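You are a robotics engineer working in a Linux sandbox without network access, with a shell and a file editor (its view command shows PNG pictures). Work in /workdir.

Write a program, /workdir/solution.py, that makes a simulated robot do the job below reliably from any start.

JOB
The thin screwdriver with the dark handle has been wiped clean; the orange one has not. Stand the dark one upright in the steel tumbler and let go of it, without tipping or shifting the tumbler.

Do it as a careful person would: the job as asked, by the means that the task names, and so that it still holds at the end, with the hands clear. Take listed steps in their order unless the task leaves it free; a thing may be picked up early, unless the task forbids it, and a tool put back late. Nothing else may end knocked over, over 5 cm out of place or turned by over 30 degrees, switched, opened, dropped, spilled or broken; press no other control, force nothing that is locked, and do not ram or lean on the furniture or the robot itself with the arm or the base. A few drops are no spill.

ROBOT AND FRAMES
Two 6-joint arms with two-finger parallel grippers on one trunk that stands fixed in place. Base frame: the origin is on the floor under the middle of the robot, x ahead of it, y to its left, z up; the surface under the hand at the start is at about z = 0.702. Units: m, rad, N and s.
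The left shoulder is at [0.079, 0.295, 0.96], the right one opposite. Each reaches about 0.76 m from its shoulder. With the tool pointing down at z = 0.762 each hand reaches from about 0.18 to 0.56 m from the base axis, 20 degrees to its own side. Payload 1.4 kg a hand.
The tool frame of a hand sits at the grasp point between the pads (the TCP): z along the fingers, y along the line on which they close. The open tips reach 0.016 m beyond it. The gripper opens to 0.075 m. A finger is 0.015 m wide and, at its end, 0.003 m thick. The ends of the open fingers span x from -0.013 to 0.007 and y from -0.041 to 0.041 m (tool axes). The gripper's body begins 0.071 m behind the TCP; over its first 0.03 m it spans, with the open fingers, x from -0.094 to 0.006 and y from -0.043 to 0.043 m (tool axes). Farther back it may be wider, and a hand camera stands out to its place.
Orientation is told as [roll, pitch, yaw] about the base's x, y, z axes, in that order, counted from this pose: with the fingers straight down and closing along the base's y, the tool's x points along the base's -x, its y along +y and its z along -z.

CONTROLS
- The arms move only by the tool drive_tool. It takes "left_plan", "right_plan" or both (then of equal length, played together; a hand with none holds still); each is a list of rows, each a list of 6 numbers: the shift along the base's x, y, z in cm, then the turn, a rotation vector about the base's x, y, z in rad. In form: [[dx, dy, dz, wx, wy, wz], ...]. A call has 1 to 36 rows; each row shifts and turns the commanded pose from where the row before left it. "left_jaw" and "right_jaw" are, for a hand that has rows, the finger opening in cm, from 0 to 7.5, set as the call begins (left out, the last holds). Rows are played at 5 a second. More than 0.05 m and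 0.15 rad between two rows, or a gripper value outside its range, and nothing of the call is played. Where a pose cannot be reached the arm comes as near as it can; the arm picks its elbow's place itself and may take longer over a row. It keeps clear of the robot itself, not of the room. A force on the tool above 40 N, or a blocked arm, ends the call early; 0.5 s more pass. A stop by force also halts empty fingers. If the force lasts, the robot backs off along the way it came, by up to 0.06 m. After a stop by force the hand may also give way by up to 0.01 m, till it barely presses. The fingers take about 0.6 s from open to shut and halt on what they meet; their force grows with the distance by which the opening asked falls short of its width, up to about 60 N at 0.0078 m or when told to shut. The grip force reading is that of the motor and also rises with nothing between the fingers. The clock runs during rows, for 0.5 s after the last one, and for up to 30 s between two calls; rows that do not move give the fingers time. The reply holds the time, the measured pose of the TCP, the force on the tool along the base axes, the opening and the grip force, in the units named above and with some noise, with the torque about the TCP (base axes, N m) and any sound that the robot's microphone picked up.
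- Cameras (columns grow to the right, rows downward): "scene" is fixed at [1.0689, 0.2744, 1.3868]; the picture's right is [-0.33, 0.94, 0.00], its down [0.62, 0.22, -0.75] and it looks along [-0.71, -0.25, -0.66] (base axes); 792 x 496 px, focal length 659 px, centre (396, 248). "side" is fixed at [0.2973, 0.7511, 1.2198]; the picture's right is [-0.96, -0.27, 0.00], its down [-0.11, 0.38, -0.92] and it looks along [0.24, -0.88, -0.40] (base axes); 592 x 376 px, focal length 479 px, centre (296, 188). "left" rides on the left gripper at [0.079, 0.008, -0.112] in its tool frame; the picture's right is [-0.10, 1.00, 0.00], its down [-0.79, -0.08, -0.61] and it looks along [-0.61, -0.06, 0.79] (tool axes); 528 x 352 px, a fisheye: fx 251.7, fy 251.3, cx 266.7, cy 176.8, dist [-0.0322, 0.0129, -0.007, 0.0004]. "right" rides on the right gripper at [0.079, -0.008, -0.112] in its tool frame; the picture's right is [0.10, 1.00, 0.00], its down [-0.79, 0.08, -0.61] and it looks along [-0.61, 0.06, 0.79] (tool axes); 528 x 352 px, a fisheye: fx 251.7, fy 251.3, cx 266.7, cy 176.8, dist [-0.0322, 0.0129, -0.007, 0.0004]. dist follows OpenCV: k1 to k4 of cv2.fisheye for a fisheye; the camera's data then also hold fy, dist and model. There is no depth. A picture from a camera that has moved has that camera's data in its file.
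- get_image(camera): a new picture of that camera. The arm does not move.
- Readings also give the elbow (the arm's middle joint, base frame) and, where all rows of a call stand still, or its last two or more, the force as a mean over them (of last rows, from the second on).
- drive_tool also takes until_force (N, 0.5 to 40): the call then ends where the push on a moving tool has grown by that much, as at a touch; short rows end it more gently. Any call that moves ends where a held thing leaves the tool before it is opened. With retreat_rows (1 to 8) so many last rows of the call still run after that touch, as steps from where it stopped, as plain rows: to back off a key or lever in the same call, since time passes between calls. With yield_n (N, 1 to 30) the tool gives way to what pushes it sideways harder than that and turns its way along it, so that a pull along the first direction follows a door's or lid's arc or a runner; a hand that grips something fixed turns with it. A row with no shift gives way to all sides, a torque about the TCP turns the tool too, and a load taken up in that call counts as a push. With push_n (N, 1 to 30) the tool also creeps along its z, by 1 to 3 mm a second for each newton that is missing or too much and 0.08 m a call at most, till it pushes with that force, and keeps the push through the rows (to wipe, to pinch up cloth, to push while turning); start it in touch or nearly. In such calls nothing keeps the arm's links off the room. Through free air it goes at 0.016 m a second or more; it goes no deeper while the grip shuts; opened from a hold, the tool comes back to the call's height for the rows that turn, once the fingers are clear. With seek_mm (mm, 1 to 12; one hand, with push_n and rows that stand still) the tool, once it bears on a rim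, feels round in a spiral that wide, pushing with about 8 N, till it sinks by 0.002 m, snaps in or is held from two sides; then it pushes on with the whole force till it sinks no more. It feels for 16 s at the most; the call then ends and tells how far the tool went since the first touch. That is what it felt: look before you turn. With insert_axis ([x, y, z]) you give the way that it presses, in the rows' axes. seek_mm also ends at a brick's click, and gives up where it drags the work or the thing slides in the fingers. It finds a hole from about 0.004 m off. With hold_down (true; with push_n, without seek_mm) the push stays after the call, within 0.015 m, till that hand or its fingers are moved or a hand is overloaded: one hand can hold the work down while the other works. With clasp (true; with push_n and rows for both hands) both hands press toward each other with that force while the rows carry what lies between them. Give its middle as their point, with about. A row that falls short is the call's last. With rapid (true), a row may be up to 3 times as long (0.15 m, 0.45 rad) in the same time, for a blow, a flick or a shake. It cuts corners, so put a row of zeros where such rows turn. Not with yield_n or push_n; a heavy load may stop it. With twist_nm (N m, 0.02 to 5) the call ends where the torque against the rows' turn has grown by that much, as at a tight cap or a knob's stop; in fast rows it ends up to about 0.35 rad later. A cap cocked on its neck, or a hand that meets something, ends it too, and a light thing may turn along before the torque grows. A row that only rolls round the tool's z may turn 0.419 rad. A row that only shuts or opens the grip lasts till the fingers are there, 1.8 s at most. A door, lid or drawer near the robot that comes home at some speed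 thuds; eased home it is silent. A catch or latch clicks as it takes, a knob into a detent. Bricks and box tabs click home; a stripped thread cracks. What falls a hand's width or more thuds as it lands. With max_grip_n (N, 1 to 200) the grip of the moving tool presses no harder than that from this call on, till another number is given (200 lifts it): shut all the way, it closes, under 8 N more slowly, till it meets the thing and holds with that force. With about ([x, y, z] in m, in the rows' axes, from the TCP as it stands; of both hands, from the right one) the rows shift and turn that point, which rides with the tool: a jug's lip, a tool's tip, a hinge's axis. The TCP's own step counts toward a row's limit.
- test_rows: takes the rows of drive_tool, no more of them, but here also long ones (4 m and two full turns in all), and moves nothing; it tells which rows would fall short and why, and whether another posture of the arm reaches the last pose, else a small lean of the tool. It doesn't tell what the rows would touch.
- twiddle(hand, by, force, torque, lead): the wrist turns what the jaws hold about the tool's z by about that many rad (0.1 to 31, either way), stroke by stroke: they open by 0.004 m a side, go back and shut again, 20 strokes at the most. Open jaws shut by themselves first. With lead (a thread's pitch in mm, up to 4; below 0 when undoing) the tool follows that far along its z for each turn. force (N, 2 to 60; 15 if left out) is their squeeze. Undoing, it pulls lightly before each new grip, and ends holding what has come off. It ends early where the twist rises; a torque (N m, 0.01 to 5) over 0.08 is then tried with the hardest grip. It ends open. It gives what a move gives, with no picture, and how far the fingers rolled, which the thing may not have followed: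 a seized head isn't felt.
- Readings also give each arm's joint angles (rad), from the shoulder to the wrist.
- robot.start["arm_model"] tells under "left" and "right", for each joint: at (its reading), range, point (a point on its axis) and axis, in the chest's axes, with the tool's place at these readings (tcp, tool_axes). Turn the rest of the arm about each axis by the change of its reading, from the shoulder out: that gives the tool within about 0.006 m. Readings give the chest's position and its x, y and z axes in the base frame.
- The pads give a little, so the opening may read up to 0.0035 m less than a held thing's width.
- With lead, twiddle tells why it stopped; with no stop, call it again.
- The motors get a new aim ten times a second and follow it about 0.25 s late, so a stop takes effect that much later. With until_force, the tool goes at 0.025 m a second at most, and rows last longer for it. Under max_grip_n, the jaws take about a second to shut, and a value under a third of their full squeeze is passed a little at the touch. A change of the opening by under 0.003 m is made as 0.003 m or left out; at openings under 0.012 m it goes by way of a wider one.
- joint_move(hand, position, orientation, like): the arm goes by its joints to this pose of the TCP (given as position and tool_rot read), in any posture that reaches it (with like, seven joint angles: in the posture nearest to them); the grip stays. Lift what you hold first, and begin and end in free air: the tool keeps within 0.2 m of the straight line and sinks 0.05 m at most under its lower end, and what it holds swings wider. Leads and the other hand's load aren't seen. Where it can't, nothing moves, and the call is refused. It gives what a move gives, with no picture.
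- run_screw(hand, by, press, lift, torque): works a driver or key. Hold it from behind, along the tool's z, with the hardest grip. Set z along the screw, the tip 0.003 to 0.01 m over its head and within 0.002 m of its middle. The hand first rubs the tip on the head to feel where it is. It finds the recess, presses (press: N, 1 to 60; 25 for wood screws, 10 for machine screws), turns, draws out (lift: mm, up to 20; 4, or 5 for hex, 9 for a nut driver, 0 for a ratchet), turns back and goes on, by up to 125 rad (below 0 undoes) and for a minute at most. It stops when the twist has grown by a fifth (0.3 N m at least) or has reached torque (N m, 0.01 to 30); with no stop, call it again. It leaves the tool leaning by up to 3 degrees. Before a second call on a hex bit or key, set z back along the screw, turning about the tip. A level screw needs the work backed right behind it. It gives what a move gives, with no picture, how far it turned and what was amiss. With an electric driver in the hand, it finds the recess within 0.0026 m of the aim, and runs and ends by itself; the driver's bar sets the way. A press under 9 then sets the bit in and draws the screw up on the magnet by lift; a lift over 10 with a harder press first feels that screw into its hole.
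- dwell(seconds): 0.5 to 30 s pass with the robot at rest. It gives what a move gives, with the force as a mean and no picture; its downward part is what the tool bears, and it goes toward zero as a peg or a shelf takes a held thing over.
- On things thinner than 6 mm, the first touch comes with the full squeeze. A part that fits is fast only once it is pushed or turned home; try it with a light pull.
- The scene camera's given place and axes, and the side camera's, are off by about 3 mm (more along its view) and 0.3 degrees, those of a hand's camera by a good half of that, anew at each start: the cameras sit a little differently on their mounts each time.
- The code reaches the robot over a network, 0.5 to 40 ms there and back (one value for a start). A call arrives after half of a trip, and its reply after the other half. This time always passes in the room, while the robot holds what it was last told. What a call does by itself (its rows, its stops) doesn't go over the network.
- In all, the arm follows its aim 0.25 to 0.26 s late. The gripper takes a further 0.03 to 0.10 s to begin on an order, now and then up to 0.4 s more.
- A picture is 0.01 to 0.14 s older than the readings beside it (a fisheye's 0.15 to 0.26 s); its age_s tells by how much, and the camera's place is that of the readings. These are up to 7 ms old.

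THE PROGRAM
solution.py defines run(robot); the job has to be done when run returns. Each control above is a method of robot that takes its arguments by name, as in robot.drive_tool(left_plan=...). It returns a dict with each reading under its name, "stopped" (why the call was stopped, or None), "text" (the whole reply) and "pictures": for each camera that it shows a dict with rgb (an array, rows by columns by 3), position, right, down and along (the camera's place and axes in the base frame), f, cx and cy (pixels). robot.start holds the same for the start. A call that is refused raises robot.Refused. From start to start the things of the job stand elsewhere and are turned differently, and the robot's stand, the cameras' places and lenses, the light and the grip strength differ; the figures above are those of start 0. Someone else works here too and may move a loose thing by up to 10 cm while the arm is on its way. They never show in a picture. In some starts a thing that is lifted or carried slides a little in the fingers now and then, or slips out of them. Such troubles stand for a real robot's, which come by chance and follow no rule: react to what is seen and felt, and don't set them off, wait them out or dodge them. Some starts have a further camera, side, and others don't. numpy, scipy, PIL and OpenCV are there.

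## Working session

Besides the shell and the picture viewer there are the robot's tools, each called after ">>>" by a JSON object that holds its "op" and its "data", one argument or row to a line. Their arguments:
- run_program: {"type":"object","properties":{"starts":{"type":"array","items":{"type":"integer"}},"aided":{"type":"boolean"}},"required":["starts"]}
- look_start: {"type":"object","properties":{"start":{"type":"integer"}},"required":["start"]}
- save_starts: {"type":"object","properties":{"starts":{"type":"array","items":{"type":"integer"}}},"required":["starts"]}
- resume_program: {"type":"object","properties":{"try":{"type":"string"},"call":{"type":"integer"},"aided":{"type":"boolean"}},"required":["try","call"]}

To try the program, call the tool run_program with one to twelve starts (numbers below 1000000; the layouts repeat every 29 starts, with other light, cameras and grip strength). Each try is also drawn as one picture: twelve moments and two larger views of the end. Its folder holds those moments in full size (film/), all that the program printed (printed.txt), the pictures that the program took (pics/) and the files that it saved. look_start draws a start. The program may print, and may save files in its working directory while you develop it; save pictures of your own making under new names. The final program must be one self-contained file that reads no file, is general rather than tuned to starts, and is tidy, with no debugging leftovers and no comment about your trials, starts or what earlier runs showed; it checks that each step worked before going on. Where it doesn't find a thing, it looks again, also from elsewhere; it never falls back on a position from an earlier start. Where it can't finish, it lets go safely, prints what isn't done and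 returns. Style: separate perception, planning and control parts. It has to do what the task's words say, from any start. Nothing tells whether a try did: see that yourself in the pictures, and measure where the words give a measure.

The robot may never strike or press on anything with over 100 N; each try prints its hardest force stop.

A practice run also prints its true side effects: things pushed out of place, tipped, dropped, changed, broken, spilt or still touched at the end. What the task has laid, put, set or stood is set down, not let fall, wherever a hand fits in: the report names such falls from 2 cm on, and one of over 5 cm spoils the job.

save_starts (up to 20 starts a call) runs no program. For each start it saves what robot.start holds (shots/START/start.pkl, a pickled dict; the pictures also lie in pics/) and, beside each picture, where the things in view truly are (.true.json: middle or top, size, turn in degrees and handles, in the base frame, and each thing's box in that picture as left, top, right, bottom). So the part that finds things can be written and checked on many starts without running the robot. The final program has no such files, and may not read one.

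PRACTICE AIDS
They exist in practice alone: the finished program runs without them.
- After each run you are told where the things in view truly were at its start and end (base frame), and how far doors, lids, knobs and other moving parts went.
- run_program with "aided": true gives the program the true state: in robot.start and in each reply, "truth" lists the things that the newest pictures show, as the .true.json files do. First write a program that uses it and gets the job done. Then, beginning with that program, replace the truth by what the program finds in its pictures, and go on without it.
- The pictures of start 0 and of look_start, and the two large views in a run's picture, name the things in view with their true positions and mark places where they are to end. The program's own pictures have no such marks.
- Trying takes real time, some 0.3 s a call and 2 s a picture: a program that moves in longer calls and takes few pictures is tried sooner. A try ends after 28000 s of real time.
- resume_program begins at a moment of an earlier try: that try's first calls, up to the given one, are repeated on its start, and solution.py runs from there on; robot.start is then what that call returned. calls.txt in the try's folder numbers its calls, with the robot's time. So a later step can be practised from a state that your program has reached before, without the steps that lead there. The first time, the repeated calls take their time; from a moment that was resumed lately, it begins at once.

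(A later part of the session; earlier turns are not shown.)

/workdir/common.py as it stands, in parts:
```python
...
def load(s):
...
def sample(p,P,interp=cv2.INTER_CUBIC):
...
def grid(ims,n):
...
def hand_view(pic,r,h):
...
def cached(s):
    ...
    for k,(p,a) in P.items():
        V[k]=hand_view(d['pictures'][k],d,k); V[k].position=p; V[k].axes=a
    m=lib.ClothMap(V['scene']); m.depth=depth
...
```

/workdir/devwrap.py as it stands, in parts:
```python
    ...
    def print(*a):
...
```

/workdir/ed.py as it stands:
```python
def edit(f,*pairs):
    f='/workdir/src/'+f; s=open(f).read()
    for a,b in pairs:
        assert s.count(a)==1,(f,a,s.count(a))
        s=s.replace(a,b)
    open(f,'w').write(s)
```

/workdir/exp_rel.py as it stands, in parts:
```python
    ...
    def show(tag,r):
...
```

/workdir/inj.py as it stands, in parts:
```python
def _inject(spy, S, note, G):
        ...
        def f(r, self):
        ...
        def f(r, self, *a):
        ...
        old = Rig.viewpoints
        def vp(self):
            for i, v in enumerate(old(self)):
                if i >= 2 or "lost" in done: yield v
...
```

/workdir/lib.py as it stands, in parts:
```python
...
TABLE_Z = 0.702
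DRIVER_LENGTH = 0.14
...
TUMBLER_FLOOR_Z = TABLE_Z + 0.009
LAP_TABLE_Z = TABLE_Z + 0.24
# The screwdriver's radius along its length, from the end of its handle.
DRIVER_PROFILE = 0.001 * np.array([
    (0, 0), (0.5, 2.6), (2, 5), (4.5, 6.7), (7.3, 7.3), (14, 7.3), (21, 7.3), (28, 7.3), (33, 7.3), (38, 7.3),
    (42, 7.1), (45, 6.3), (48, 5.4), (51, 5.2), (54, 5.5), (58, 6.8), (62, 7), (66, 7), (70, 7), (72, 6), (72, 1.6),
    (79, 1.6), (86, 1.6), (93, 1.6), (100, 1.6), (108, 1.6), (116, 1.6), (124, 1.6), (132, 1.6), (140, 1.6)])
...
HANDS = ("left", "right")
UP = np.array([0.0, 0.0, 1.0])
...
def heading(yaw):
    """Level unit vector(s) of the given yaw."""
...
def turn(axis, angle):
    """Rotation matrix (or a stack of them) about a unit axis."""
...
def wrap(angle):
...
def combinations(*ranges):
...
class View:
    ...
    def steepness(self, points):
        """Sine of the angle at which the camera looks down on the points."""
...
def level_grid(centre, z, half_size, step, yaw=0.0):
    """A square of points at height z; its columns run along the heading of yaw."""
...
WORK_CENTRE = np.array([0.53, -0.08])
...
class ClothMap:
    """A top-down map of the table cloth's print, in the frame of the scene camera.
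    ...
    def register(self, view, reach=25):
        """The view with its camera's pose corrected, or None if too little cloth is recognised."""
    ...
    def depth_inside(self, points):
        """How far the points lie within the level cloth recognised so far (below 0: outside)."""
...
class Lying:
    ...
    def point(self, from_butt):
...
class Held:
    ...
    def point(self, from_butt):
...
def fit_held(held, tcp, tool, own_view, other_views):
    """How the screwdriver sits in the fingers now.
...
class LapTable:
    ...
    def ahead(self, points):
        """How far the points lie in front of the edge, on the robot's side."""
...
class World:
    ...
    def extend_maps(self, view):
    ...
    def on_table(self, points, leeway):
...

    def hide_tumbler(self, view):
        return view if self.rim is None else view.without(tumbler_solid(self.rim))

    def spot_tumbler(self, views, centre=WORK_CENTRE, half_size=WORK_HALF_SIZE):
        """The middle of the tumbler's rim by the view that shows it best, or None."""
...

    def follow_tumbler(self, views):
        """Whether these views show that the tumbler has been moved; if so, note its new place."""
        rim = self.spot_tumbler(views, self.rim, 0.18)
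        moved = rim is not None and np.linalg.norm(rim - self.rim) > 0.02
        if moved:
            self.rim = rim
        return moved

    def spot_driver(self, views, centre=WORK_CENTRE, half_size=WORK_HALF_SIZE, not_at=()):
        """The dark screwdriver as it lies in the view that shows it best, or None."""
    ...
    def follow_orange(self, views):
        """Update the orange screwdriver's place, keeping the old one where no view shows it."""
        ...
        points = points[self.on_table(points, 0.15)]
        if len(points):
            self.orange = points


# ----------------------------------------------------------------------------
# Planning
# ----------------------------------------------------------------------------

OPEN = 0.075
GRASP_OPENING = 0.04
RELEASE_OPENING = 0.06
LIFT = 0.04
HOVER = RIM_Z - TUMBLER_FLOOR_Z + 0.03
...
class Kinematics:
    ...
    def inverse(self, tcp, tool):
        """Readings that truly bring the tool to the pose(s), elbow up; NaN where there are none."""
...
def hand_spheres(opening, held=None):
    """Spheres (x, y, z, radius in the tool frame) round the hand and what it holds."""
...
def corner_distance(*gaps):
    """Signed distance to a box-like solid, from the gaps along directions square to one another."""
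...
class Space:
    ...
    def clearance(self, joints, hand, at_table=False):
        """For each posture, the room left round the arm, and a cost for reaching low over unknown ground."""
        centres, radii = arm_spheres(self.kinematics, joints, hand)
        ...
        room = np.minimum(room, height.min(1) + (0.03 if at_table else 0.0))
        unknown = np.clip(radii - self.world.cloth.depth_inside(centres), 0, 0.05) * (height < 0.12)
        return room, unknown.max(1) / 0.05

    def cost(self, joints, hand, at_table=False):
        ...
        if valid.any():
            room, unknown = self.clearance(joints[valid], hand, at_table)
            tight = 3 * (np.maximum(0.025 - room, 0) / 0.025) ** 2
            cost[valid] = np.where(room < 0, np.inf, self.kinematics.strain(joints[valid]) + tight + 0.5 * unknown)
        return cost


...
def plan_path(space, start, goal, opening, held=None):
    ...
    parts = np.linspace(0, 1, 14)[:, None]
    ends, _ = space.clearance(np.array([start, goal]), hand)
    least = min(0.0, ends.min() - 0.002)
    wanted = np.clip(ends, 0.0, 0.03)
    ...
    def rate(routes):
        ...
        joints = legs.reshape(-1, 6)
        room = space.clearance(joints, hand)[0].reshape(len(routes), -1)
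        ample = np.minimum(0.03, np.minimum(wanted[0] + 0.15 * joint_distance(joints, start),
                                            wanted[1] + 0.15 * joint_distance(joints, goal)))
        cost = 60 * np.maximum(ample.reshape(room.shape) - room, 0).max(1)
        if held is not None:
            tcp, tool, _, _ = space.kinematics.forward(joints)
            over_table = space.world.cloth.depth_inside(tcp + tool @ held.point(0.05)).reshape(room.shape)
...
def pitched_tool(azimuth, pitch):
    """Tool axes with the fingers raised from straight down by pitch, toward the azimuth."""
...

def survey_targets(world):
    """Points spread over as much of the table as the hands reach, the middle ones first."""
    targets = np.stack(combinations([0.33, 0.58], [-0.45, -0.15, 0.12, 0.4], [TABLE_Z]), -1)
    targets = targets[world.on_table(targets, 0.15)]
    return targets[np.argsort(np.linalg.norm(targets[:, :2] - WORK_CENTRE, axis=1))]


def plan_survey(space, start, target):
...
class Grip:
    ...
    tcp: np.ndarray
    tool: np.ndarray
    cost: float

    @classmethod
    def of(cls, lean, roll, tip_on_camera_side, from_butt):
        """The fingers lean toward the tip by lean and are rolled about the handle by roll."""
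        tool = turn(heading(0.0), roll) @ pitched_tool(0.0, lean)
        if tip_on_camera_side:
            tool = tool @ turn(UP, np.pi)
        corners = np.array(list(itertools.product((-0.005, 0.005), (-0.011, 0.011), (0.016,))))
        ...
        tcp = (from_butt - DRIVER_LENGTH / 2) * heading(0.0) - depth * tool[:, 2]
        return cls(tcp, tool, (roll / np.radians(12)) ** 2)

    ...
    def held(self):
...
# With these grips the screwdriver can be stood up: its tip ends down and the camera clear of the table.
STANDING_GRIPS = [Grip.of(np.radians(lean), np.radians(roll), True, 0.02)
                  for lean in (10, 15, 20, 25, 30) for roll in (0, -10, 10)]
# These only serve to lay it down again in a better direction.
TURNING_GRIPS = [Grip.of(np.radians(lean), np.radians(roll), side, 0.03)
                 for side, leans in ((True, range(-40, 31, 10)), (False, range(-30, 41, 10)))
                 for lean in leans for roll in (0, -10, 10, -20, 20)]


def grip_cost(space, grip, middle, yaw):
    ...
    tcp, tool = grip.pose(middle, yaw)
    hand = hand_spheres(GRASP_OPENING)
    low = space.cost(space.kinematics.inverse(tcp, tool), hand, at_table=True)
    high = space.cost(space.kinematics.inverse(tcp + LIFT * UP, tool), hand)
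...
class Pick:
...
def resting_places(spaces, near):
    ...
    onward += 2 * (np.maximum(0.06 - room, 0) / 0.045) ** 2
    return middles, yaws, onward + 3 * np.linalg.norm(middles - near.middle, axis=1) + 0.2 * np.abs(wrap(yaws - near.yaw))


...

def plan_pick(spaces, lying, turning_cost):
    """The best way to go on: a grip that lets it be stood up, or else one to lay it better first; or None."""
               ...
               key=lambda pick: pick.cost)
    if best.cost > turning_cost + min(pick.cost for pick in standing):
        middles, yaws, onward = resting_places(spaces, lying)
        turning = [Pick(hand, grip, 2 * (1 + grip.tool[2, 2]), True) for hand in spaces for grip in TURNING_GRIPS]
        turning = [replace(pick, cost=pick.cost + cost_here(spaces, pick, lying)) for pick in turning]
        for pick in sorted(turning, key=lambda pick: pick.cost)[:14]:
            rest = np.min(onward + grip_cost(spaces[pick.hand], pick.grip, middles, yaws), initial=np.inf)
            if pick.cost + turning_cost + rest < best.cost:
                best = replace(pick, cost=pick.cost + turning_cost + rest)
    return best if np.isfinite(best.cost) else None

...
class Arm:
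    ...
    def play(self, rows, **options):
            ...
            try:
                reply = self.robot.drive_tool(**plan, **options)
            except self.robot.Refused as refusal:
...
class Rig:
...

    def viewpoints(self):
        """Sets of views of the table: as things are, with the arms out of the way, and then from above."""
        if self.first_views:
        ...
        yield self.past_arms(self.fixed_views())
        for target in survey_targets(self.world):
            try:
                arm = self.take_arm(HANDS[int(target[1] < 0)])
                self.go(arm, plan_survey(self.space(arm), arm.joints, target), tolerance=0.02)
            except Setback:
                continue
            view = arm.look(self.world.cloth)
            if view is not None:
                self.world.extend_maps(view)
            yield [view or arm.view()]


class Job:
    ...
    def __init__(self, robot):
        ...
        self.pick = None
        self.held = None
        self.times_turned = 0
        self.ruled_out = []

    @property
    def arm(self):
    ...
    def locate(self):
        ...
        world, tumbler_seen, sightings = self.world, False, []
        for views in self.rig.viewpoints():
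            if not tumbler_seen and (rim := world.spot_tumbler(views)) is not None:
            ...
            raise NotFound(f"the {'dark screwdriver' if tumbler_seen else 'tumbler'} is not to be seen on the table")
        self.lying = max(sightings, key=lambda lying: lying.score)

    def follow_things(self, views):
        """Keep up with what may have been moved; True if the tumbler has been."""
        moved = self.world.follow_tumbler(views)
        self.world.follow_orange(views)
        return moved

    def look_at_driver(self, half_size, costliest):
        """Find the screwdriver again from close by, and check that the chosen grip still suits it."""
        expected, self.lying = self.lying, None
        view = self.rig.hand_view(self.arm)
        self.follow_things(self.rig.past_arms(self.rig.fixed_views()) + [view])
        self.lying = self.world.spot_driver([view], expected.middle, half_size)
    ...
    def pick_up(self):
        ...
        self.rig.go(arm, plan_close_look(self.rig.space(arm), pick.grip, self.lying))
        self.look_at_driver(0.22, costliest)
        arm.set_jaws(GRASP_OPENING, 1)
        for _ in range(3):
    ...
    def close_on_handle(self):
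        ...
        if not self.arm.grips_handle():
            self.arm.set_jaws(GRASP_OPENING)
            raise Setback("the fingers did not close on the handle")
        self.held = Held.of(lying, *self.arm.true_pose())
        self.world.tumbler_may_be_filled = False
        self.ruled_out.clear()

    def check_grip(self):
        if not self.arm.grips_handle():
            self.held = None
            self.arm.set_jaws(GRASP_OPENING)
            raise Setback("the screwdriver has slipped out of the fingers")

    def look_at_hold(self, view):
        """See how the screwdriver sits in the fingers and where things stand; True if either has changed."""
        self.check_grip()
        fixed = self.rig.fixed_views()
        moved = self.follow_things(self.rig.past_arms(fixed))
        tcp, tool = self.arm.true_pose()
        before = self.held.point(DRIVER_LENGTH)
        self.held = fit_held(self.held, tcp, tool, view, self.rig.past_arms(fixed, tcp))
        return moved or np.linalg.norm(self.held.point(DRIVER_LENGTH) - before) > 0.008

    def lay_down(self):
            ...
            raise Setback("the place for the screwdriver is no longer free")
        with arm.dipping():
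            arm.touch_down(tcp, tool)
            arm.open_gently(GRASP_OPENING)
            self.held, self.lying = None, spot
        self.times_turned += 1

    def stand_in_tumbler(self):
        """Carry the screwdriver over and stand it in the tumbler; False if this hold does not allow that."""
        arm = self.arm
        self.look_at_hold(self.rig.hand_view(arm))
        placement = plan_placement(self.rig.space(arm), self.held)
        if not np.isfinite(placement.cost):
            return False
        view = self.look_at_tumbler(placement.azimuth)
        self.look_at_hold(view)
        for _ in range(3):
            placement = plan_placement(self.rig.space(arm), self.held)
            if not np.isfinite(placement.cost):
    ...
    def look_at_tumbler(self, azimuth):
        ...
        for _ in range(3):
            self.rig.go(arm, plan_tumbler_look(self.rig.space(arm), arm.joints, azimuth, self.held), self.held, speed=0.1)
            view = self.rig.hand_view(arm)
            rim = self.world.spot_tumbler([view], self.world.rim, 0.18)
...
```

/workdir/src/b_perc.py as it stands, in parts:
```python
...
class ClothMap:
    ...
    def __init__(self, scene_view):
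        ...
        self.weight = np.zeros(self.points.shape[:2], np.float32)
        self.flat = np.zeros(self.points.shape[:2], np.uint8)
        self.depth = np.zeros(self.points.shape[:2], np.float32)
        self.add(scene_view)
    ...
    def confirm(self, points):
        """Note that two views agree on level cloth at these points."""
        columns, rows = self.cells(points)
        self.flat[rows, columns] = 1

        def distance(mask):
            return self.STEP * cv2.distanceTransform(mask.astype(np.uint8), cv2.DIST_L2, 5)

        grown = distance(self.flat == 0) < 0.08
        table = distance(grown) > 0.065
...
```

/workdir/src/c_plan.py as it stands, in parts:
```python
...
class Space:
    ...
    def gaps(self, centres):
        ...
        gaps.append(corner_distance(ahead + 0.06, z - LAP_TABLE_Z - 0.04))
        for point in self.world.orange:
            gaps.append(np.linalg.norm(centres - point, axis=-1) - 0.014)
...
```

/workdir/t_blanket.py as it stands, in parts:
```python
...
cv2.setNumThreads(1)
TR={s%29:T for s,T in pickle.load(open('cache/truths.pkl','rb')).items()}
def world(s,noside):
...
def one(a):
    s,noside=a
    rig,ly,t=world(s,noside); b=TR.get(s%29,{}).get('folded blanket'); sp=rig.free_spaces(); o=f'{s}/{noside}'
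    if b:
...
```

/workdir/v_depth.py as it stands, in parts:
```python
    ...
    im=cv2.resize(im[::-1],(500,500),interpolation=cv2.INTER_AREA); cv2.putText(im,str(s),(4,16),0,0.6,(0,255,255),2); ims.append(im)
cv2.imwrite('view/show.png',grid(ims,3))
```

```bash
cd /workdir && cp -r src src_v2 && python - <<'E'
from ed import edit
edit('a_head.py',("LAP_TABLE_Z = TABLE_Z + 0.24\n","LAP_TABLE_Z = TABLE_Z + 0.24\n# Bedding and other things are piled this high along the table's back, this far out from the lap table.\nPILE_HEIGHT = 0.12\nPILE_DEPTH = 0.21\n"))
edit('b_perc.py',
('''    def hide_tumbler(self, view):''','''    def depth_in_open(self, points):
        """How far the points lie within ground on which nothing is piled (below 0: something may be)."""
        depth = self.cloth.depth_inside(points)
        return np.maximum(depth, self.lap_table.ahead(points) - PILE_DEPTH) if self.lap_table.found else depth

    def hide_tumbler(self, view):'''))
edit('c_plan.py',
('''        """For each posture, the room left round the arm, and a cost for reaching low over unknown ground."""''',
 '''        """For each posture, the room left round the arm, and a cost for coming near what may be a pile."""'''),
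('''        unknown = np.clip(radii - self.world.cloth.depth_inside(centres), 0, 0.05) * (height < 0.12)
        return room, unknown.max(1) / 0.05
''','''        near_pile = np.clip(radii + 0.03 - self.world.depth_in_open(centres), 0, 0.05) * (height < PILE_HEIGHT)
        return room, 8 * (near_pile.max(1) / 0.05) ** 2
'''),
('''            room, unknown = self.clearance(joints[valid], hand, at_table)''','''            room, doubt = self.clearance(joints[valid], hand, at_table)'''),
("tight + 0.5 * unknown)","tight + doubt)"),
('''    ends, _ = space.clearance(np.array([start, goal]), hand)
''','''    ends, doubt_at_ends = space.clearance(np.array([start, goal]), hand)
'''),
('''        room = space.clearance(joints, hand)[0].reshape(len(routes), -1)
''','''        room, doubt = (values.reshape(len(routes), -1) for values in space.clearance(joints, hand))
'''),
('''        cost = 60 * np.maximum(ample.reshape(room.shape) - room, 0).max(1)
''','''        cost = 60 * np.maximum(ample.reshape(room.shape) - room, 0).max(1)
        cost += 0.2 * (doubt.max(1) - doubt_at_ends.max())
'''),
('''def survey_targets(world):
    """Points spread over as much of the table as the hands reach, the middle ones first."""
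    targets = np.stack(combinations([0.33, 0.58], [-0.45, -0.15, 0.12, 0.4], [TABLE_Z]), -1)
    targets = targets[world.on_table(targets, 0.15)]
    return targets[np.argsort(np.linalg.norm(targets[:, :2] - WORK_CENTRE, axis=1))]
''','''def survey_targets(world, first):
    """Points spread over as much of the table as the hands reach, from the first one outward."""
    targets = np.stack(combinations([0.33, 0.55, 0.75], [-0.45, -0.2, 0.05, 0.3]), -1)
    targets = np.vstack([first[:2], targets[world.on_table(targets, 0.2)]])
    order = np.argsort(np.linalg.norm(targets - first[:2], axis=1))
    return np.c_[targets[order], np.full(len(order), TABLE_Z)]
'''),
('''    tool: np.ndarray
    cost: float

    @classmethod
    def of(cls, lean, roll, tip_on_camera_side, from_butt):
        """The fingers lean toward the tip by lean and are rolled about the handle by roll."""
        tool = turn(heading(0.0), roll) @ pitched_tool(0.0, lean)
''','''    tool: np.ndarray
    opening: float
    cost: float

    @classmethod
    def of(cls, lean, roll, tip_on_camera_side, from_butt, opening=GRASP_OPENING):
        """The fingers lean toward the tip by lean and are rolled about the handle by roll (degrees)."""
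        tool = turn(heading(0.0), np.radians(roll)) @ pitched_tool(0.0, np.radians(lean))
'''),
("return cls(tcp, tool, (roll / np.radians(12)) ** 2)","return cls(tcp, tool, opening, (roll / 12) ** 2)"),
('''STANDING_GRIPS = [Grip.of(np.radians(lean), np.radians(roll), True, 0.02)
                  for lean in (10, 15, 20, 25, 30) for roll in (0, -10, 10)]
# These only serve to lay it down again in a better direction.
TURNING_GRIPS = [Grip.of(np.radians(lean), np.radians(roll), side, 0.03)
                 for side, leans in ((True, range(-40, 31, 10)), (False, range(-30, 41, 10)))
                 for lean in leans for roll in (0, -10, 10, -20, 20)]
''','''STANDING_GRIPS = [Grip.of(lean, roll, True, 0.02) for lean in (10, 15, 20, 25, 30) for roll in (0, -10, 10)]
# These only serve to lay it down again in a better direction; the tight ones, to get it out from beside something.
LEANS = [(lean, True) for lean in range(-40, 31, 10)] + [(lean, False) for lean in range(-30, 41, 10)]
TURNING_GRIPS = [Grip.of(lean, roll, side, 0.03) for lean, side in LEANS for roll in (0, -10, 10, -20, 20)]
TIGHT_GRIPS = [Grip.of(lean, roll, side, from_butt, TIGHT_OPENING)
               for lean, side in LEANS for roll in range(-30, 31, 10) for from_butt in (0.012, 0.034, 0.064)]
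'''),
("GRASP_OPENING = 0.04\n","GRASP_OPENING = 0.04\nTIGHT_OPENING = 0.028\n"),
("    hand = hand_spheres(GRASP_OPENING)\n    low = space.cost","    hand = hand_spheres(grip.opening)\n    low = space.cost"),
('''    return middles, yaws, onward + 3 * np.linalg.norm(middles - near.middle, axis=1) + 0.2 * np.abs(wrap(yaws - near.yaw))
''','''    onward += 3 * np.linalg.norm(middles - near.middle, axis=1) + 0.2 * np.abs(wrap(yaws - near.yaw))
    return middles, yaws, onward
'''),
('''def plan_pick(spaces, lying, turning_cost):''','''def turning_picks(spaces, lying, grips):
    """The likeliest of these grips for laying the screwdriver elsewhere, with the cost of the whole way on."""
    middles, yaws, onward = resting_places(spaces, lying)
    picks = [Pick(hand, grip, 2 * (1 + grip.tool[2, 2]), True) for hand in spaces for grip in grips]
    picks = [replace(pick, cost=pick.cost + cost_here(spaces, pick, lying)) for pick in picks]
    for pick in sorted(picks, key=lambda pick: pick.cost)[:14]:
        rest = np.min(onward + grip_cost(spaces[pick.hand], pick.grip, middles, yaws), initial=np.inf)
        yield replace(pick, cost=pick.cost + rest)


def plan_pick(spaces, lying, turning_cost):'''),
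('''    if best.cost > turning_cost + min(pick.cost for pick in standing):
        middles, yaws, onward = resting_places(spaces, lying)
        turning = [Pick(hand, grip, 2 * (1 + grip.tool[2, 2]), True) for hand in spaces for grip in TURNING_GRIPS]
        turning = [replace(pick, cost=pick.cost + cost_here(spaces, pick, lying)) for pick in turning]
        for pick in sorted(turning, key=lambda pick: pick.cost)[:14]:
            rest = np.min(onward + grip_cost(spaces[pick.hand], pick.grip, middles, yaws), initial=np.inf)
            if pick.cost + turning_cost + rest < best.cost:
                best = replace(pick, cost=pick.cost + turning_cost + rest)
''','''    least = min(pick.cost for pick in standing)
    for grips, extra in ((TURNING_GRIPS, turning_cost), (TIGHT_GRIPS, turning_cost + 4)):
        if best.cost > least + extra:
            picks = [replace(pick, cost=pick.cost + extra) for pick in turning_picks(spaces, lying, grips)]
            best = min([best] + picks, key=lambda pick: pick.cost)
'''),
)
edit('e_job.py',
('''    def viewpoints(self):
        """Sets of views of the table: as things are, with the arms out of the way, and then from above."""''',
'''    def survey(self, target):
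        """A view of the target from above, which also extends the maps."""
        arm = self.take_arm(HANDS[int(target[1] < 0)])
        self.go(arm, plan_survey(self.space(arm), arm.joints, target), tolerance=0.02)
        view = arm.look(self.world.cloth)
        if view is None:
            return arm.view()
        self.world.extend_maps(view)
        return view

    def viewpoints(self, likeliest):
        """Sets of views of the table: as things are, with the arms out of the way, and then from above."""'''),
('''        for target in survey_targets(self.world):
            try:
                arm = self.take_arm(HANDS[int(target[1] < 0)])
                self.go(arm, plan_survey(self.space(arm), arm.joints, target), tolerance=0.02)
            except Setback:
                continue
            view = arm.look(self.world.cloth)
            if view is not None:
                self.world.extend_maps(view)
            yield [view or arm.view()]
''','''        for target in survey_targets(self.world, likeliest):
            with suppress(Setback):
                yield [self.survey(target)]
'''),
('''        self.ruled_out = []

''','''        self.last_place = WORK_CENTRE
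        self.ruled_out = []

'''),
("self.rig.viewpoints():","self.rig.viewpoints(self.last_place):"),
('''        self.lying = max(sightings, key=lambda lying: lying.score)
''','''        self.lying = max(sightings, key=lambda lying: lying.score)
        if self.lying.score > self.SURE_SCORE:
            world.tumbler_may_be_filled = False
        with suppress(Setback):
            self.follow_things([self.rig.survey(self.lying.middle)])
'''),
('''        expected, self.lying = self.lying, None
''','''        expected, self.lying, self.last_place = self.lying, None, self.lying.middle
'''),
('''        self.look_at_driver(0.22, costliest)
        arm.set_jaws(GRASP_OPENING, 1)''','''        self.look_at_driver(0.22, costliest)
        arm.set_jaws(pick.grip.opening, 1)'''),
('''            self.arm.set_jaws(GRASP_OPENING)
            raise Setback("the fingers did not close''','''            self.arm.set_jaws(self.pick.grip.opening)
            raise Setback("the fingers did not close'''),
('''            self.held = None
            self.arm.set_jaws(GRASP_OPENING)
''','''            self.held, self.last_place = None, self.arm.true_pose()[0]
            self.world.tumbler_may_be_filled = np.linalg.norm((self.last_place - self.world.rim)[:2]) < 0.15
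            self.arm.set_jaws(self.pick.grip.opening)
'''),
("            arm.open_gently(GRASP_OPENING)","            arm.open_gently(grip.opening)"),
('''        view = self.look_at_tumbler(placement.azimuth)
        self.look_at_hold(view)
''','''        self.look_at_hold(self.look_at_tumbler(placement.azimuth))
'''),
('''            self.world.tumbler_may_be_filled = False
            try:
                self.rig.go(arm, arm.kinematics.inverse(placement.tcp + HOVER * UP, placement.tool), self.held,
                            speed=0.08, tolerance=0.003)
                rim, tip = self.world.rim, self.held.point(DRIVER_LENGTH)
                changed = self.look_at_hold(arm.view())
            except Setback:
                self.world.tumbler_may_be_filled = not arm.grips_handle()
                raise
            if self.world.rim is not rim:
                raise Setback("the tumbler has been moved")
            if not changed:
                break
        self.set_in(placement.tcp + placement.tool @ (tip - self.held.point(DRIVER_LENGTH)), placement.tool)
        return True
''','''            above = arm.kinematics.inverse(placement.tcp + HOVER * UP, placement.tool)
            self.rig.go(arm, above, self.held, speed=0.08, tolerance=0.003)
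            rim, tip = self.world.rim, self.held.point(DRIVER_LENGTH)
            self.look_at_hold(arm.view())
            if self.world.rim is not rim:
                raise Setback("the tumbler has been moved")
            slip = self.held.point(DRIVER_LENGTH) - tip
            if np.linalg.norm(slip) < 0.008:
                break
        self.set_in(placement.tcp - placement.tool @ slip, placement.tool)
        return True
'''),
('''        """See how the screwdriver sits in the fingers and where things stand; True if either has changed."""
        self.check_grip()
        fixed = self.rig.fixed_views()
        moved = self.follow_things(self.rig.past_arms(fixed))
        tcp, tool = self.arm.true_pose()
        before = self.held.point(DRIVER_LENGTH)
        self.held = fit_held(self.held, tcp, tool, view, self.rig.past_arms(fixed, tcp))
        return moved or np.linalg.norm(self.held.point(DRIVER_LENGTH) - before) > 0.008
''','''        """See how the screwdriver sits in the fingers, and where the other things stand."""
        self.check_grip()
        fixed = self.rig.fixed_views()
        self.world.follow_things(self.rig.past_arms(fixed))
        tcp, tool = self.arm.true_pose()
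        self.held = fit_held(self.held, tcp, tool, view, self.rig.past_arms(fixed, tcp))
'''),
('''    def follow_things(self, views):
        """Keep up with what may have been moved; True if the tumbler has been."""
        moved = self.world.follow_tumbler(views)
        self.world.follow_orange(views)
        return moved

''',''),
('''            self.rig.go(arm, plan_tumbler_look(self.rig.space(arm), arm.joints, azimuth, self.held), self.held, speed=0.1)
''','''            posture = plan_tumbler_look(self.rig.space(arm), arm.joints, azimuth, self.held)
            self.rig.go(arm, posture, self.held, speed=0.1)
'''),
('''        try:
            with arm.dipping():
                if arm.lower(tcp, tool, until=0.03):
                    raise Setback("the screwdriver met something above the tumbler's floor")
                shift = self.sight_rim(rim, 0.03) - rim
                if np.linalg.norm(shift[:2]) > 0.006:
                    arm.slide(np.r_[(tcp + shift)[:2], arm.true_pose()[0][2]], tool, speed=0.03, tolerance=0.003)
                    shift = self.sight_rim(rim + shift, 0.012) - rim
                arm.touch_down(tcp + shift, tool)
                arm.unload()
                self.sight_rim(rim + shift, 0.012)
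                self.check_grip()
                self.held = None
                arm.open_gently(RELEASE_OPENING)
        finally:
            self.world.tumbler_may_be_filled = self.held is None or not arm.grips_handle()
''','''        with arm.dipping():
            if arm.lower(tcp, tool, until=0.03):
                raise Setback("the screwdriver met something above the tumbler's floor")
            self.check_grip()
            shift = self.sight_rim(rim, 0.03) - rim
            if np.linalg.norm(shift[:2]) > 0.006:
                arm.slide(np.r_[(tcp + shift)[:2], arm.true_pose()[0][2]], tool, speed=0.03, tolerance=0.003)
                shift = self.sight_rim(rim + shift, 0.012) - rim
            arm.touch_down(tcp + shift, tool)
            arm.unload()
            self.sight_rim(rim + shift, 0.012)
            self.check_grip()
            self.held, self.last_place, self.world.tumbler_may_be_filled = None, rim, True
            arm.open_gently(RELEASE_OPENING)
'''),
)
import re
p='src/e_job.py'; s=open(p).read(); s=s.replace("self.follow_things(","self.world.follow_things("); open(p,'w').write(s)
edit('b_perc.py',
('''    def follow_tumbler(self, views):
        """Whether these views show that the tumbler has been moved; if so, note its new place."""
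        rim = self.spot_tumbler(views, self.rim, 0.18)
        moved = rim is not None and np.linalg.norm(rim - self.rim) > 0.02
        if moved:
            self.rim = rim
        return moved

''',''),
('''        if len(points):
            self.orange = points
''','''        if len(points):
            self.orange = points

    def follow_things(self, views):
        """Keep up with the tumbler and the orange screwdriver, which may have been moved."""
        rim = self.spot_tumbler(views, self.rim, 0.18)
        if rim is not None and np.linalg.norm(rim - self.rim) > 0.02:
            self.rim = rim
        self.follow_orange(views)
'''))
E
sed -i 's/def vp(self):/def vp(self, *a):/; s/enumerate(old(self))/enumerate(old(self, *a))/' inj.py
sh build.sh && awk 'length>120{print FILENAME": "FNR}' src/*.py; python -m pyflakes lib.py 2>&1 | head; time python t_blanket.py
```

```text
python3.13: No module named pyflakes
0/1 corner 0.19 | l25 c0.2 gap 433
1/1 corner 0.20 | r-40T c12.2 gap 206 lay 167 | r20 c0.0 gap 217
2/1 corner 0.19 | r20 c0.0 gap 91
3/1 corner 0.19 | r25 c0.3 gap 261
4/1 corner 0.17 | r30T c3.8 gap 230 lay 258 | r20 c0.0 gap 265
5/1 corner 0.20 | r0T c3.3 gap 162 lay 77 | r20 c0.0 gap 50
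6/1 corner 0.20 | r20T c4.3 gap 186 lay 174 | r20 c0.0 gap 163
7/1 corner 0.20 | r0T c3.2 gap 74 lay 63 | r20 c0.0 gap 23
8/1 corner 0.19 | l15 c0.3 gap 438
9/1 | r-20T c3.5 gap - lay - | r20 c0.0 gap -
10/1 | r25 c2.4 gap -
11/1 | r20 c0.0 gap -
12/1 | r0T c3.2 gap - lay - | l20 c0.0 gap -
13/1 | r-40T c4.5 gap - lay - | l20 c0.2 gap -
14/1 corner 0.20 | l-20T c3.5 gap 499 lay 469 | l20 c0.0 gap 564
15/1 corner 0.20 | r-20T c3.3 gap 149 lay 117 | r20 c0.0 gap 201
16/1 corner 0.19 | l25 c1.0 gap 465
17/1 corner 0.19 | r25 c9.0 gap 227
18/1 corner 0.20 | r10 c1.6 gap 201
19/1 | l20 c1.2 gap -
20/1 | r-10T c3.3 gap - lay - | r20 c0.0 gap -
21/1 corner 0.20 | r10 c1.7 gap 194
22/1 corner 0.20 | r15 c0.4 gap 221
23/1 corner 0.19 | r30T c6.0 gap 168 lay 215 | l20 c0.0 gap 189
24/1 | r20 c0.0 gap -
25/1 corner 0.21 | l20 c0.2 gap 319
26/1 corner 0.19 | r20T c3.4 gap 217 lay 218 | l20 c0.0 gap 300
27/1 corner 0.20 | r20 c0.0 gap 230
28/1 corner 0.20 | r0T c3.3 gap 34 lay 96 | r25 c0.0 gap 49
real	1m22.771s
user	2m29.198s
sys	0m3.884s
```

```bash
cd /workdir && cat > v_replay.py <<'E'
import sys,pickle,numpy as np,lib,cv2
from common import grid,hand_view
TR={s%29:T for s,T in pickle.load(open('cache/truths.pkl','rb')).items()}
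ims=[]
for run in sys.argv[1:]:
    log,est=pickle.load(open(f'runs/{run}/log.pkl','rb'))[:2]; d=log[0][2]
    class R: start=dict(d)
    rig=lib.Rig(R); w=rig.world; m=w.cloth; rd=dict(d); poses={i:p for i,h,e,p in est}
    for i,(n,k,r) in enumerate(log[1:],1):
        if n=='drive_tool': rd.update(r)
        elif poses.get(i) is not None:
            v=hand_view(r['pictures'][k['camera']],rd,k['camera']); v0=v.position; v.position,v.axes=poses[i]; m.register(v,6)
    im=np.zeros(m.points.shape,np.float32)
    for v in rig.first_views[:1]+rig.first_views[-2:]:
        c,seen=v.sample(m.points); seen&=v.steepness(m.points)>0.28; im[seen]=c[seen]
    im=np.clip(im*1.5,0,255).astype(np.uint8)[...,::-1].copy()
    im[cv2.dilate(m.flat,np.ones((2,2)))>0]=(0,255,255)
    im[np.abs(w.depth_in_open(m.points))<0.002]=(0,0,255)
    im[np.abs(w.lap_table.ahead(m.points))<0.002]=(255,0,255)
    b=TR.get(int(run.split('start')[1])%29,{}).get('folded blanket')
    if b:
        y=np.radians(b['yaw']); q=m.points[...,:2]-b['centre'][:2]
        im[np.abs(lib.corner_distance(np.abs(q@[np.cos(y),np.sin(y)])-.232,np.abs(q@[-np.sin(y),np.cos(y)])-.273))<.002]=(0,255,0)
    im=cv2.resize(im[::-1],(520,520),interpolation=cv2.INTER_AREA); cv2.putText(im,run,(4,16),0,0.6,(0,255,255),2); ims.append(im)
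cv2.imwrite('view/show.png',grid(ims,3))
E
python v_replay.py 015_start3023 015_start3015 015_start3021
```

```text
(no output)
```

View /workdir/view/show.png

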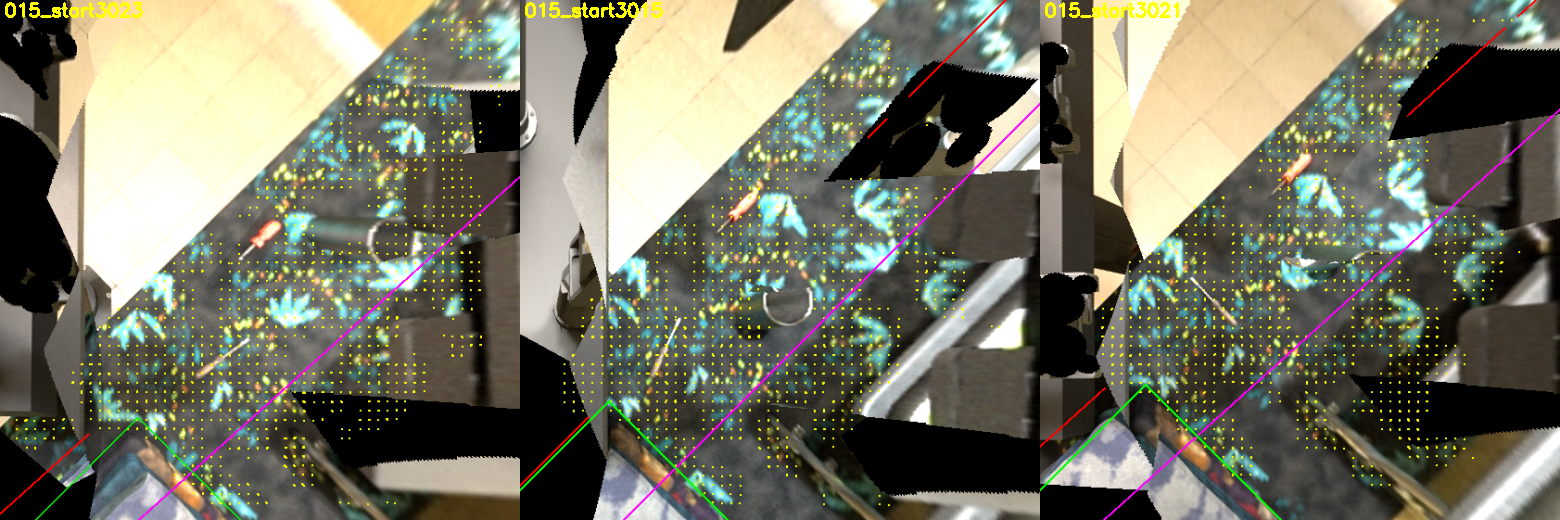

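```bash
cd /workdir && cat > t_creep.py <<'E'
import sys,glob,pickle,numpy as np,lib,cv2
from common import grid,hand_view
from multiprocessing import Pool
cv2.setNumThreads(1)
TR={s%29:T for s,T in pickle.load(open('cache/truths.pkl','rb')).items()}
def one(f):
    run=f.split('/')[1]
    b=TR.get(int(run.split('start')[1])%29,{}).get('folded blanket')
    if not b: return None
    log,est=pickle.load(open(f,'rb'))[:2]; d=log[0][2]
    class R: start=dict(d)
    rig=lib.Rig(R); w=rig.world; m=w.cloth; rd=dict(d); poses={i:p for i,h,e,p in est}
    y=np.radians(b['yaw']); edge=np.array(b['centre'])-.232*lib.heading(y)+np.linspace(-.273,-.05,12)[:,None]*lib.heading(y+np.pi/2)
    first=m.depth_inside(edge).max()
    for i,(n,k,r) in enumerate(log[1:100],1):
        if n=='drive_tool': rd.update(r)
        elif poses.get(i) is not None:
            v=hand_view(r['pictures'][k['camera']],rd,k['camera']); v.position,v.axes=poses[i]; m.register(v,6)
    return '%s %.0f %.0f'%(run[-4:],1000*first,1000*m.depth_inside(edge).max())
if __name__=='__main__':
    with Pool(2) as P: print(' | '.join(r for r in P.imap(one,sorted(glob.glob('runs/01[345]_*/log.pkl'))) if r))
E
time python t_creep.py
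```

```text
3001 37 37 | 3002 29 29 | 3003 39 39 | 3004 36 36 | 3005 63 63 | 3008 34 69 | 3009 30 45 | 3010 60 72 | 3012 27 27 | 3013 45 45 | 3014 29 29 | 3015 28 42 | 3016 28 38 | 3017 40 40 | 3018 59 63 | 3019 125 125 | 3020 51 62 | 3021 36 36 | 3022 4 53 | 3023 47 50 | 3024 41 41
real	2m59.369s
user	5m29.415s
sys	0m11.399s
```

```bash
cd /workdir && cat > c_flat.py <<'E'
import sys,glob,pickle,numpy as np,lib,cv2
from common import grid,hand_view
from multiprocessing import Pool
cv2.setNumThreads(1)
TR={s%29:T for s,T in pickle.load(open('cache/truths.pkl','rb')).items()}
def one(f):
    run=f.split('/')[1]
    b=TR.get(int(run.split('start')[1])%29,{}).get('folded blanket')
    if not b: return None
    log,est=pickle.load(open(f,'rb'))[:2]; d=log[0][2]
    class R: start=dict(d)
    got=[]
    old=lib.ClothMap.confirm
    lib.ClothMap.confirm=lambda self,p:(got.append(p),old(self,p))
    rig=lib.Rig(R); w=rig.world; m=w.cloth; rd=dict(d); poses={i:p for i,h,e,p in est}; n0=len(got)
    for i,(n,k,r) in enumerate(log[1:100],1):
        if n=='drive_tool': rd.update(r)
        elif poses.get(i) is not None:
            v=hand_view(r['pictures'][k['camera']],rd,k['camera']); v.position,v.axes=poses[i]; m.register(v,6)
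    lib.ClothMap.confirm=old
    y=np.radians(b['yaw'])+np.pi; o=np.array(b['centre'])+.232*lib.heading(y)+.273*lib.heading(y+np.pi/2)
    P=lib.level_grid(o+0.1*lib.heading(y),lib.TABLE_Z,0.25,0.002,y)
    c,seen=rig.first_views[-1].sample(P)
    return run[-4:],dict(got=got,n0=n0,o=o,y=y,im=c.astype(np.uint8),lap=(w.lap_table.normal,w.lap_table.offset))
if __name__=='__main__':
    with Pool(2) as P: pickle.dump(dict(r for r in P.imap(one,sorted(glob.glob('runs/01[345]_*/log.pkl'))) if r),open('cache/flat.pkl','wb'))
E
python c_flat.py && python - <<'E'
import pickle,numpy as np,cv2,sys
sys.path.insert(0,'/workdir')
import lib
from common import grid
D=pickle.load(open('/workdir/cache/flat.pkl','rb')); ims=[]
for k,d in D.items():
    im=np.clip(d['im'][...,::-1]*1.3,0,255).astype(np.uint8).copy(); U,V=lib.heading(d['y']),lib.heading(d['y']+np.pi/2)
    cv2.line(im,(75,0),(75,125),(0,255,0)); cv2.line(im,(0,125),(75,125),(0,255,0))
    for j,p in enumerate(d['got']):
        for q in p: cv2.circle(im,(int(75+(q-d['o'])@U/.002),int(125+(q-d['o'])@V/.002)),1,(0,255,255) if j<d['n0'] else (0,0,255),-1)
    cv2.putText(im,k,(4,16),0,0.5,(255,255,255),2); ims.append(im)
cv2.imwrite('/workdir/view/show.png',grid(ims,7))
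E
```

```text
(no output)
```

View /workdir/view/show.png

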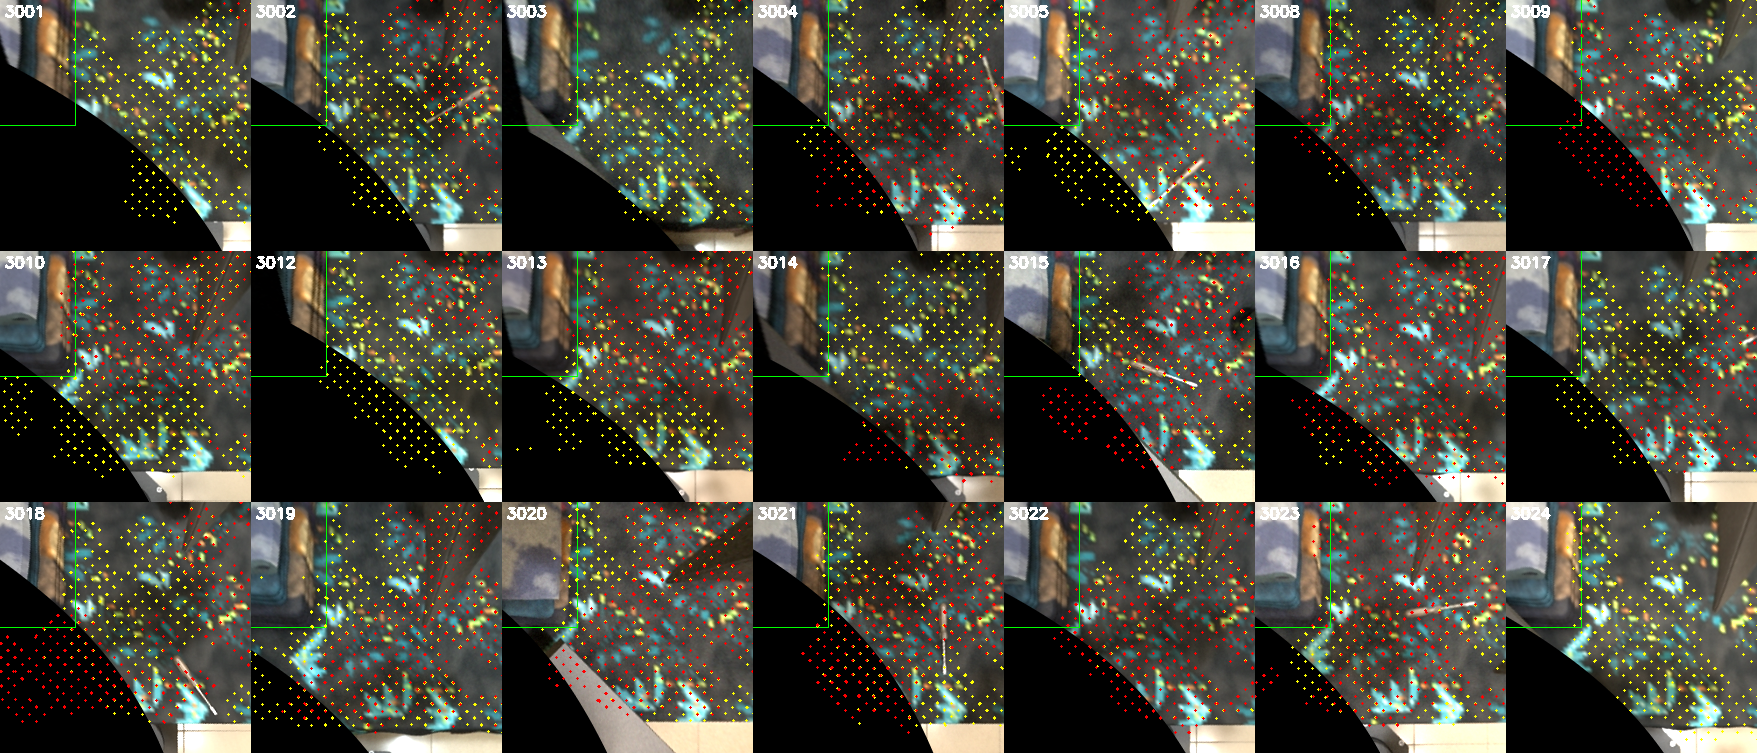

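```bash
cd /workdir && python - <<'E'
import pickle,numpy as np,lib
D=pickle.load(open('/workdir/cache/flat.pkl','rb'))
for k,d in D.items():
    n,off=d['lap']; al=np.cross(n,lib.UP); o=k+' %.0f'%np.degrees(lib.wrap(np.arctan2(al[1],al[0])-d['y']))
    for got in (d['got'][:1],d['got'][:2],d['got'][:d['n0']],d['got']):
        p=np.vstack(got); a=(p[:,:2]-lib.WORK_CENTRE)@n[:2]-off
        u=np.sort(((p-d['o'])@al)[(a>0.02)&(a<0.17)])
        o+='  %4.0f %4.0f'%tuple(1000*u[[0,2]]) if len(u)>2 else '   -    - '
    print(o,' corner %.3f'%((d['o'][:2]-lib.WORK_CENTRE)@n[:2]-off))
E
```

```text
3001 0    70   70   -29  -15   -29  -15   -29  -15  corner 0.191
3002 0   -12   -1   -16  -12   -16  -12   -16  -12  corner 0.189
3003 0    29   43   -15   -0   -15   -0   -15   -0  corner 0.193
3004 0    37   51    37   50    -5    8    -5    8  corner 0.189
3005 0   -89  -35   -89  -36   -89  -36   -89  -36  corner 0.193
3008 0   -17  -16   -17  -16   -17  -16   -40  -26  corner 0.195
3009 0   154  156   -16   -0   -16   -0   -16  -12  corner 0.193
3010 0   -15    1   -15   -3   -15  -12   -28  -27  corner 0.194
3012 0    44   58    16   29     3    4     3    4  corner 0.199
3013 1   -21    6   -23   -9   -23   -9   -23  -21  corner 0.201
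3014 1    -0   14   -17  -15   -17  -15   -17  -15  corner 0.196
3015 0    44   58    44   58   -12    1   -12    1  corner 0.203
3016 0    20   21    -9   -6    -9   -6   -18  -18  corner 0.189
3017 0    -7    5    -7   -6    -7   -6    -7   -6  corner 0.193
3018 0   -23   -9   -23  -21   -23  -21   -23  -21  corner 0.197
3019 -1  -127  -28  -127  -29  -127  -29  -127  -29  corner 0.184
3020 0   -44  -26   -44  -26   -44  -26   -44  -26  corner 0.201
3021 -3   -20   -7   -20   -7   -20  -14   -21  -21  corner 0.157
3022 0     7   23     7   21     7   21   -20  -19  corner 0.191
3023 -3   -33   -6   -34  -19   -34  -19   -34  -33  corner 0.165
3024 0   -26  -14   -26  -14   -26  -14   -26  -14  corner 0.187
```

```bash
cd /workdir && python - <<'E'
from ed import edit
edit('a_head.py',("# Bedding and other things are piled this high along the table's back, this far out from the lap table.\nPILE_HEIGHT = 0.12\nPILE_DEPTH = 0.21\n",
"BEDDING_Z = TABLE_Z + 0.11\n# How far the folded bedding reaches out in front of the lap table.\nBEDDING_AHEAD = 0.22\n"))
edit('b_perc.py',
('''    def depth_in_open(self, points):
        """How far the points lie within ground on which nothing is piled (below 0: something may be)."""
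        depth = self.cloth.depth_inside(points)
        return np.maximum(depth, self.lap_table.ahead(points) - PILE_DEPTH) if self.lap_table.found else depth
''','''    def left_of_bedding(self, points):
        """How far the points lie from the folded bedding, which is taken to begin where the bare cloth ends."""
        strip = self.cloth.bare[np.abs(self.lap_table.ahead(self.cloth.bare) - 0.08) < 0.06]
        if len(strip) < 3:
            return np.full(points.shape[:-1], 1.0)
        leftward = np.cross(self.lap_table.normal, UP)
        return points @ leftward - np.partition(strip @ leftward, 2)[2] - 0.035
'''),
("        self.flat = np.zeros(self.points.shape[:2], np.uint8)\n","        self.bare = np.zeros((0, 3))\n"),
('''        """Note that two views agree on level cloth at these points."""
        columns, rows = self.cells(points)
        self.flat[rows, columns] = 1
''','''        """Note that two views agree on level cloth at these points."""
        self.bare = np.vstack([self.bare, points])
        columns, rows = self.cells(self.bare)
        unseen = np.ones(self.depth.shape, bool)
        unseen[rows, columns] = False
'''),
("grown = distance(self.flat == 0) < 0.08","grown = distance(unseen) < 0.08"),
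)
edit('c_plan.py',
('''and a cost for coming near what may be a pile."""''','''and a cost for reaching low over unknown ground."""'''),
('''        near_pile = np.clip(radii + 0.03 - self.world.depth_in_open(centres), 0, 0.05) * (height < PILE_HEIGHT)
        return room, 8 * (near_pile.max(1) / 0.05) ** 2
''','''        unknown = np.clip(radii - self.world.cloth.depth_inside(centres), 0, 0.05) * (height < 0.12)
        return room, 10 * unknown.max(1)
'''),
("room, doubt = self.clearance(joints[valid], hand, at_table)","room, unknown = self.clearance(joints[valid], hand, at_table)"),
("tight + doubt)","tight + unknown)"),
("    ends, doubt_at_ends = space","    ends, _ = space"),
('''        room, doubt = (values.reshape(len(routes), -1) for values in space.clearance(joints, hand))
''','''        room = space.clearance(joints, hand)[0].reshape(len(routes), -1)
'''),
('''        cost += 0.2 * (doubt.max(1) - doubt_at_ends.max())
''',''),
('''        for point in self.world.orange:''','''        gaps.append(corner_distance(ahead - BEDDING_AHEAD, self.world.left_of_bedding(centres), z - BEDDING_Z))
        for point in self.world.orange:'''),
)
E
sh build.sh; time python t_blanket.py
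```

```text
0/1 corner 0.19 | l25 c0.7 gap 433
1/1 corner 0.20 | r-40T c4.7 gap 206 lay 185 | r20 c0.0 gap 220
2/1 corner 0.19 | r20 c0.0 gap 91
3/1 corner 0.19 | r25 c0.8 gap 261
4/1 corner 0.17 | r30T c3.8 gap 230 lay 258 | r20 c0.0 gap 265
5/1 corner 0.20 | r0T c3.3 gap 162 lay 182 | r20 c0.0 gap 188
6/1 corner 0.20 | r-10T c3.8 gap 174 lay 188 | l20 c0.0 gap 157
7/1 corner 0.20 | r0T c3.4 gap 74 lay 150 | r20 c0.0 gap 169
8/1 corner 0.19 | l15 c0.5 gap 438
9/1 | r-20T c3.4 gap - lay - | r20 c0.0 gap -
10/1 | r25 c2.9 gap -
11/1 | r20 c0.3 gap -
12/1 | r0T c3.2 gap - lay - | r20 c0.0 gap -
13/1 | r10 c1.3 gap -
14/1 corner 0.20 | l-20T c3.5 gap 499 lay 448 | r20 c0.0 gap 197
15/1 corner 0.20 | r10 c2.7 gap 201
16/1 corner 0.19 | l25 c1.5 gap 465
17/1 corner 0.19 | r25 c1.5 gap 227
18/1 corner 0.20 | r10 c0.8 gap 201
19/1 | l20 c1.7 gap -
20/1 | r-10T c3.3 gap - lay - | r20 c0.0 gap -
21/1 corner 0.20 | r10 c1.6 gap 194
22/1 corner 0.20 | r15 c0.2 gap 221
23/1 corner 0.19 | r30T c6.0 gap 168 lay 215 | l20 c0.0 gap 189
24/1 | r20 c0.0 gap -
25/1 corner 0.21 | l20 c0.2 gap 319
26/1 corner 0.19 | r20T c3.6 gap 217 lay 218 | l20 c0.0 gap 300
27/1 corner 0.20 | r20 c0.5 gap 230
28/1 corner 0.20 | r-10T c3.3 gap 60 lay 120 | r25 c0.0 gap 49
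real	1m18.167s
user	2m25.734s
sys	0m4.055s
```

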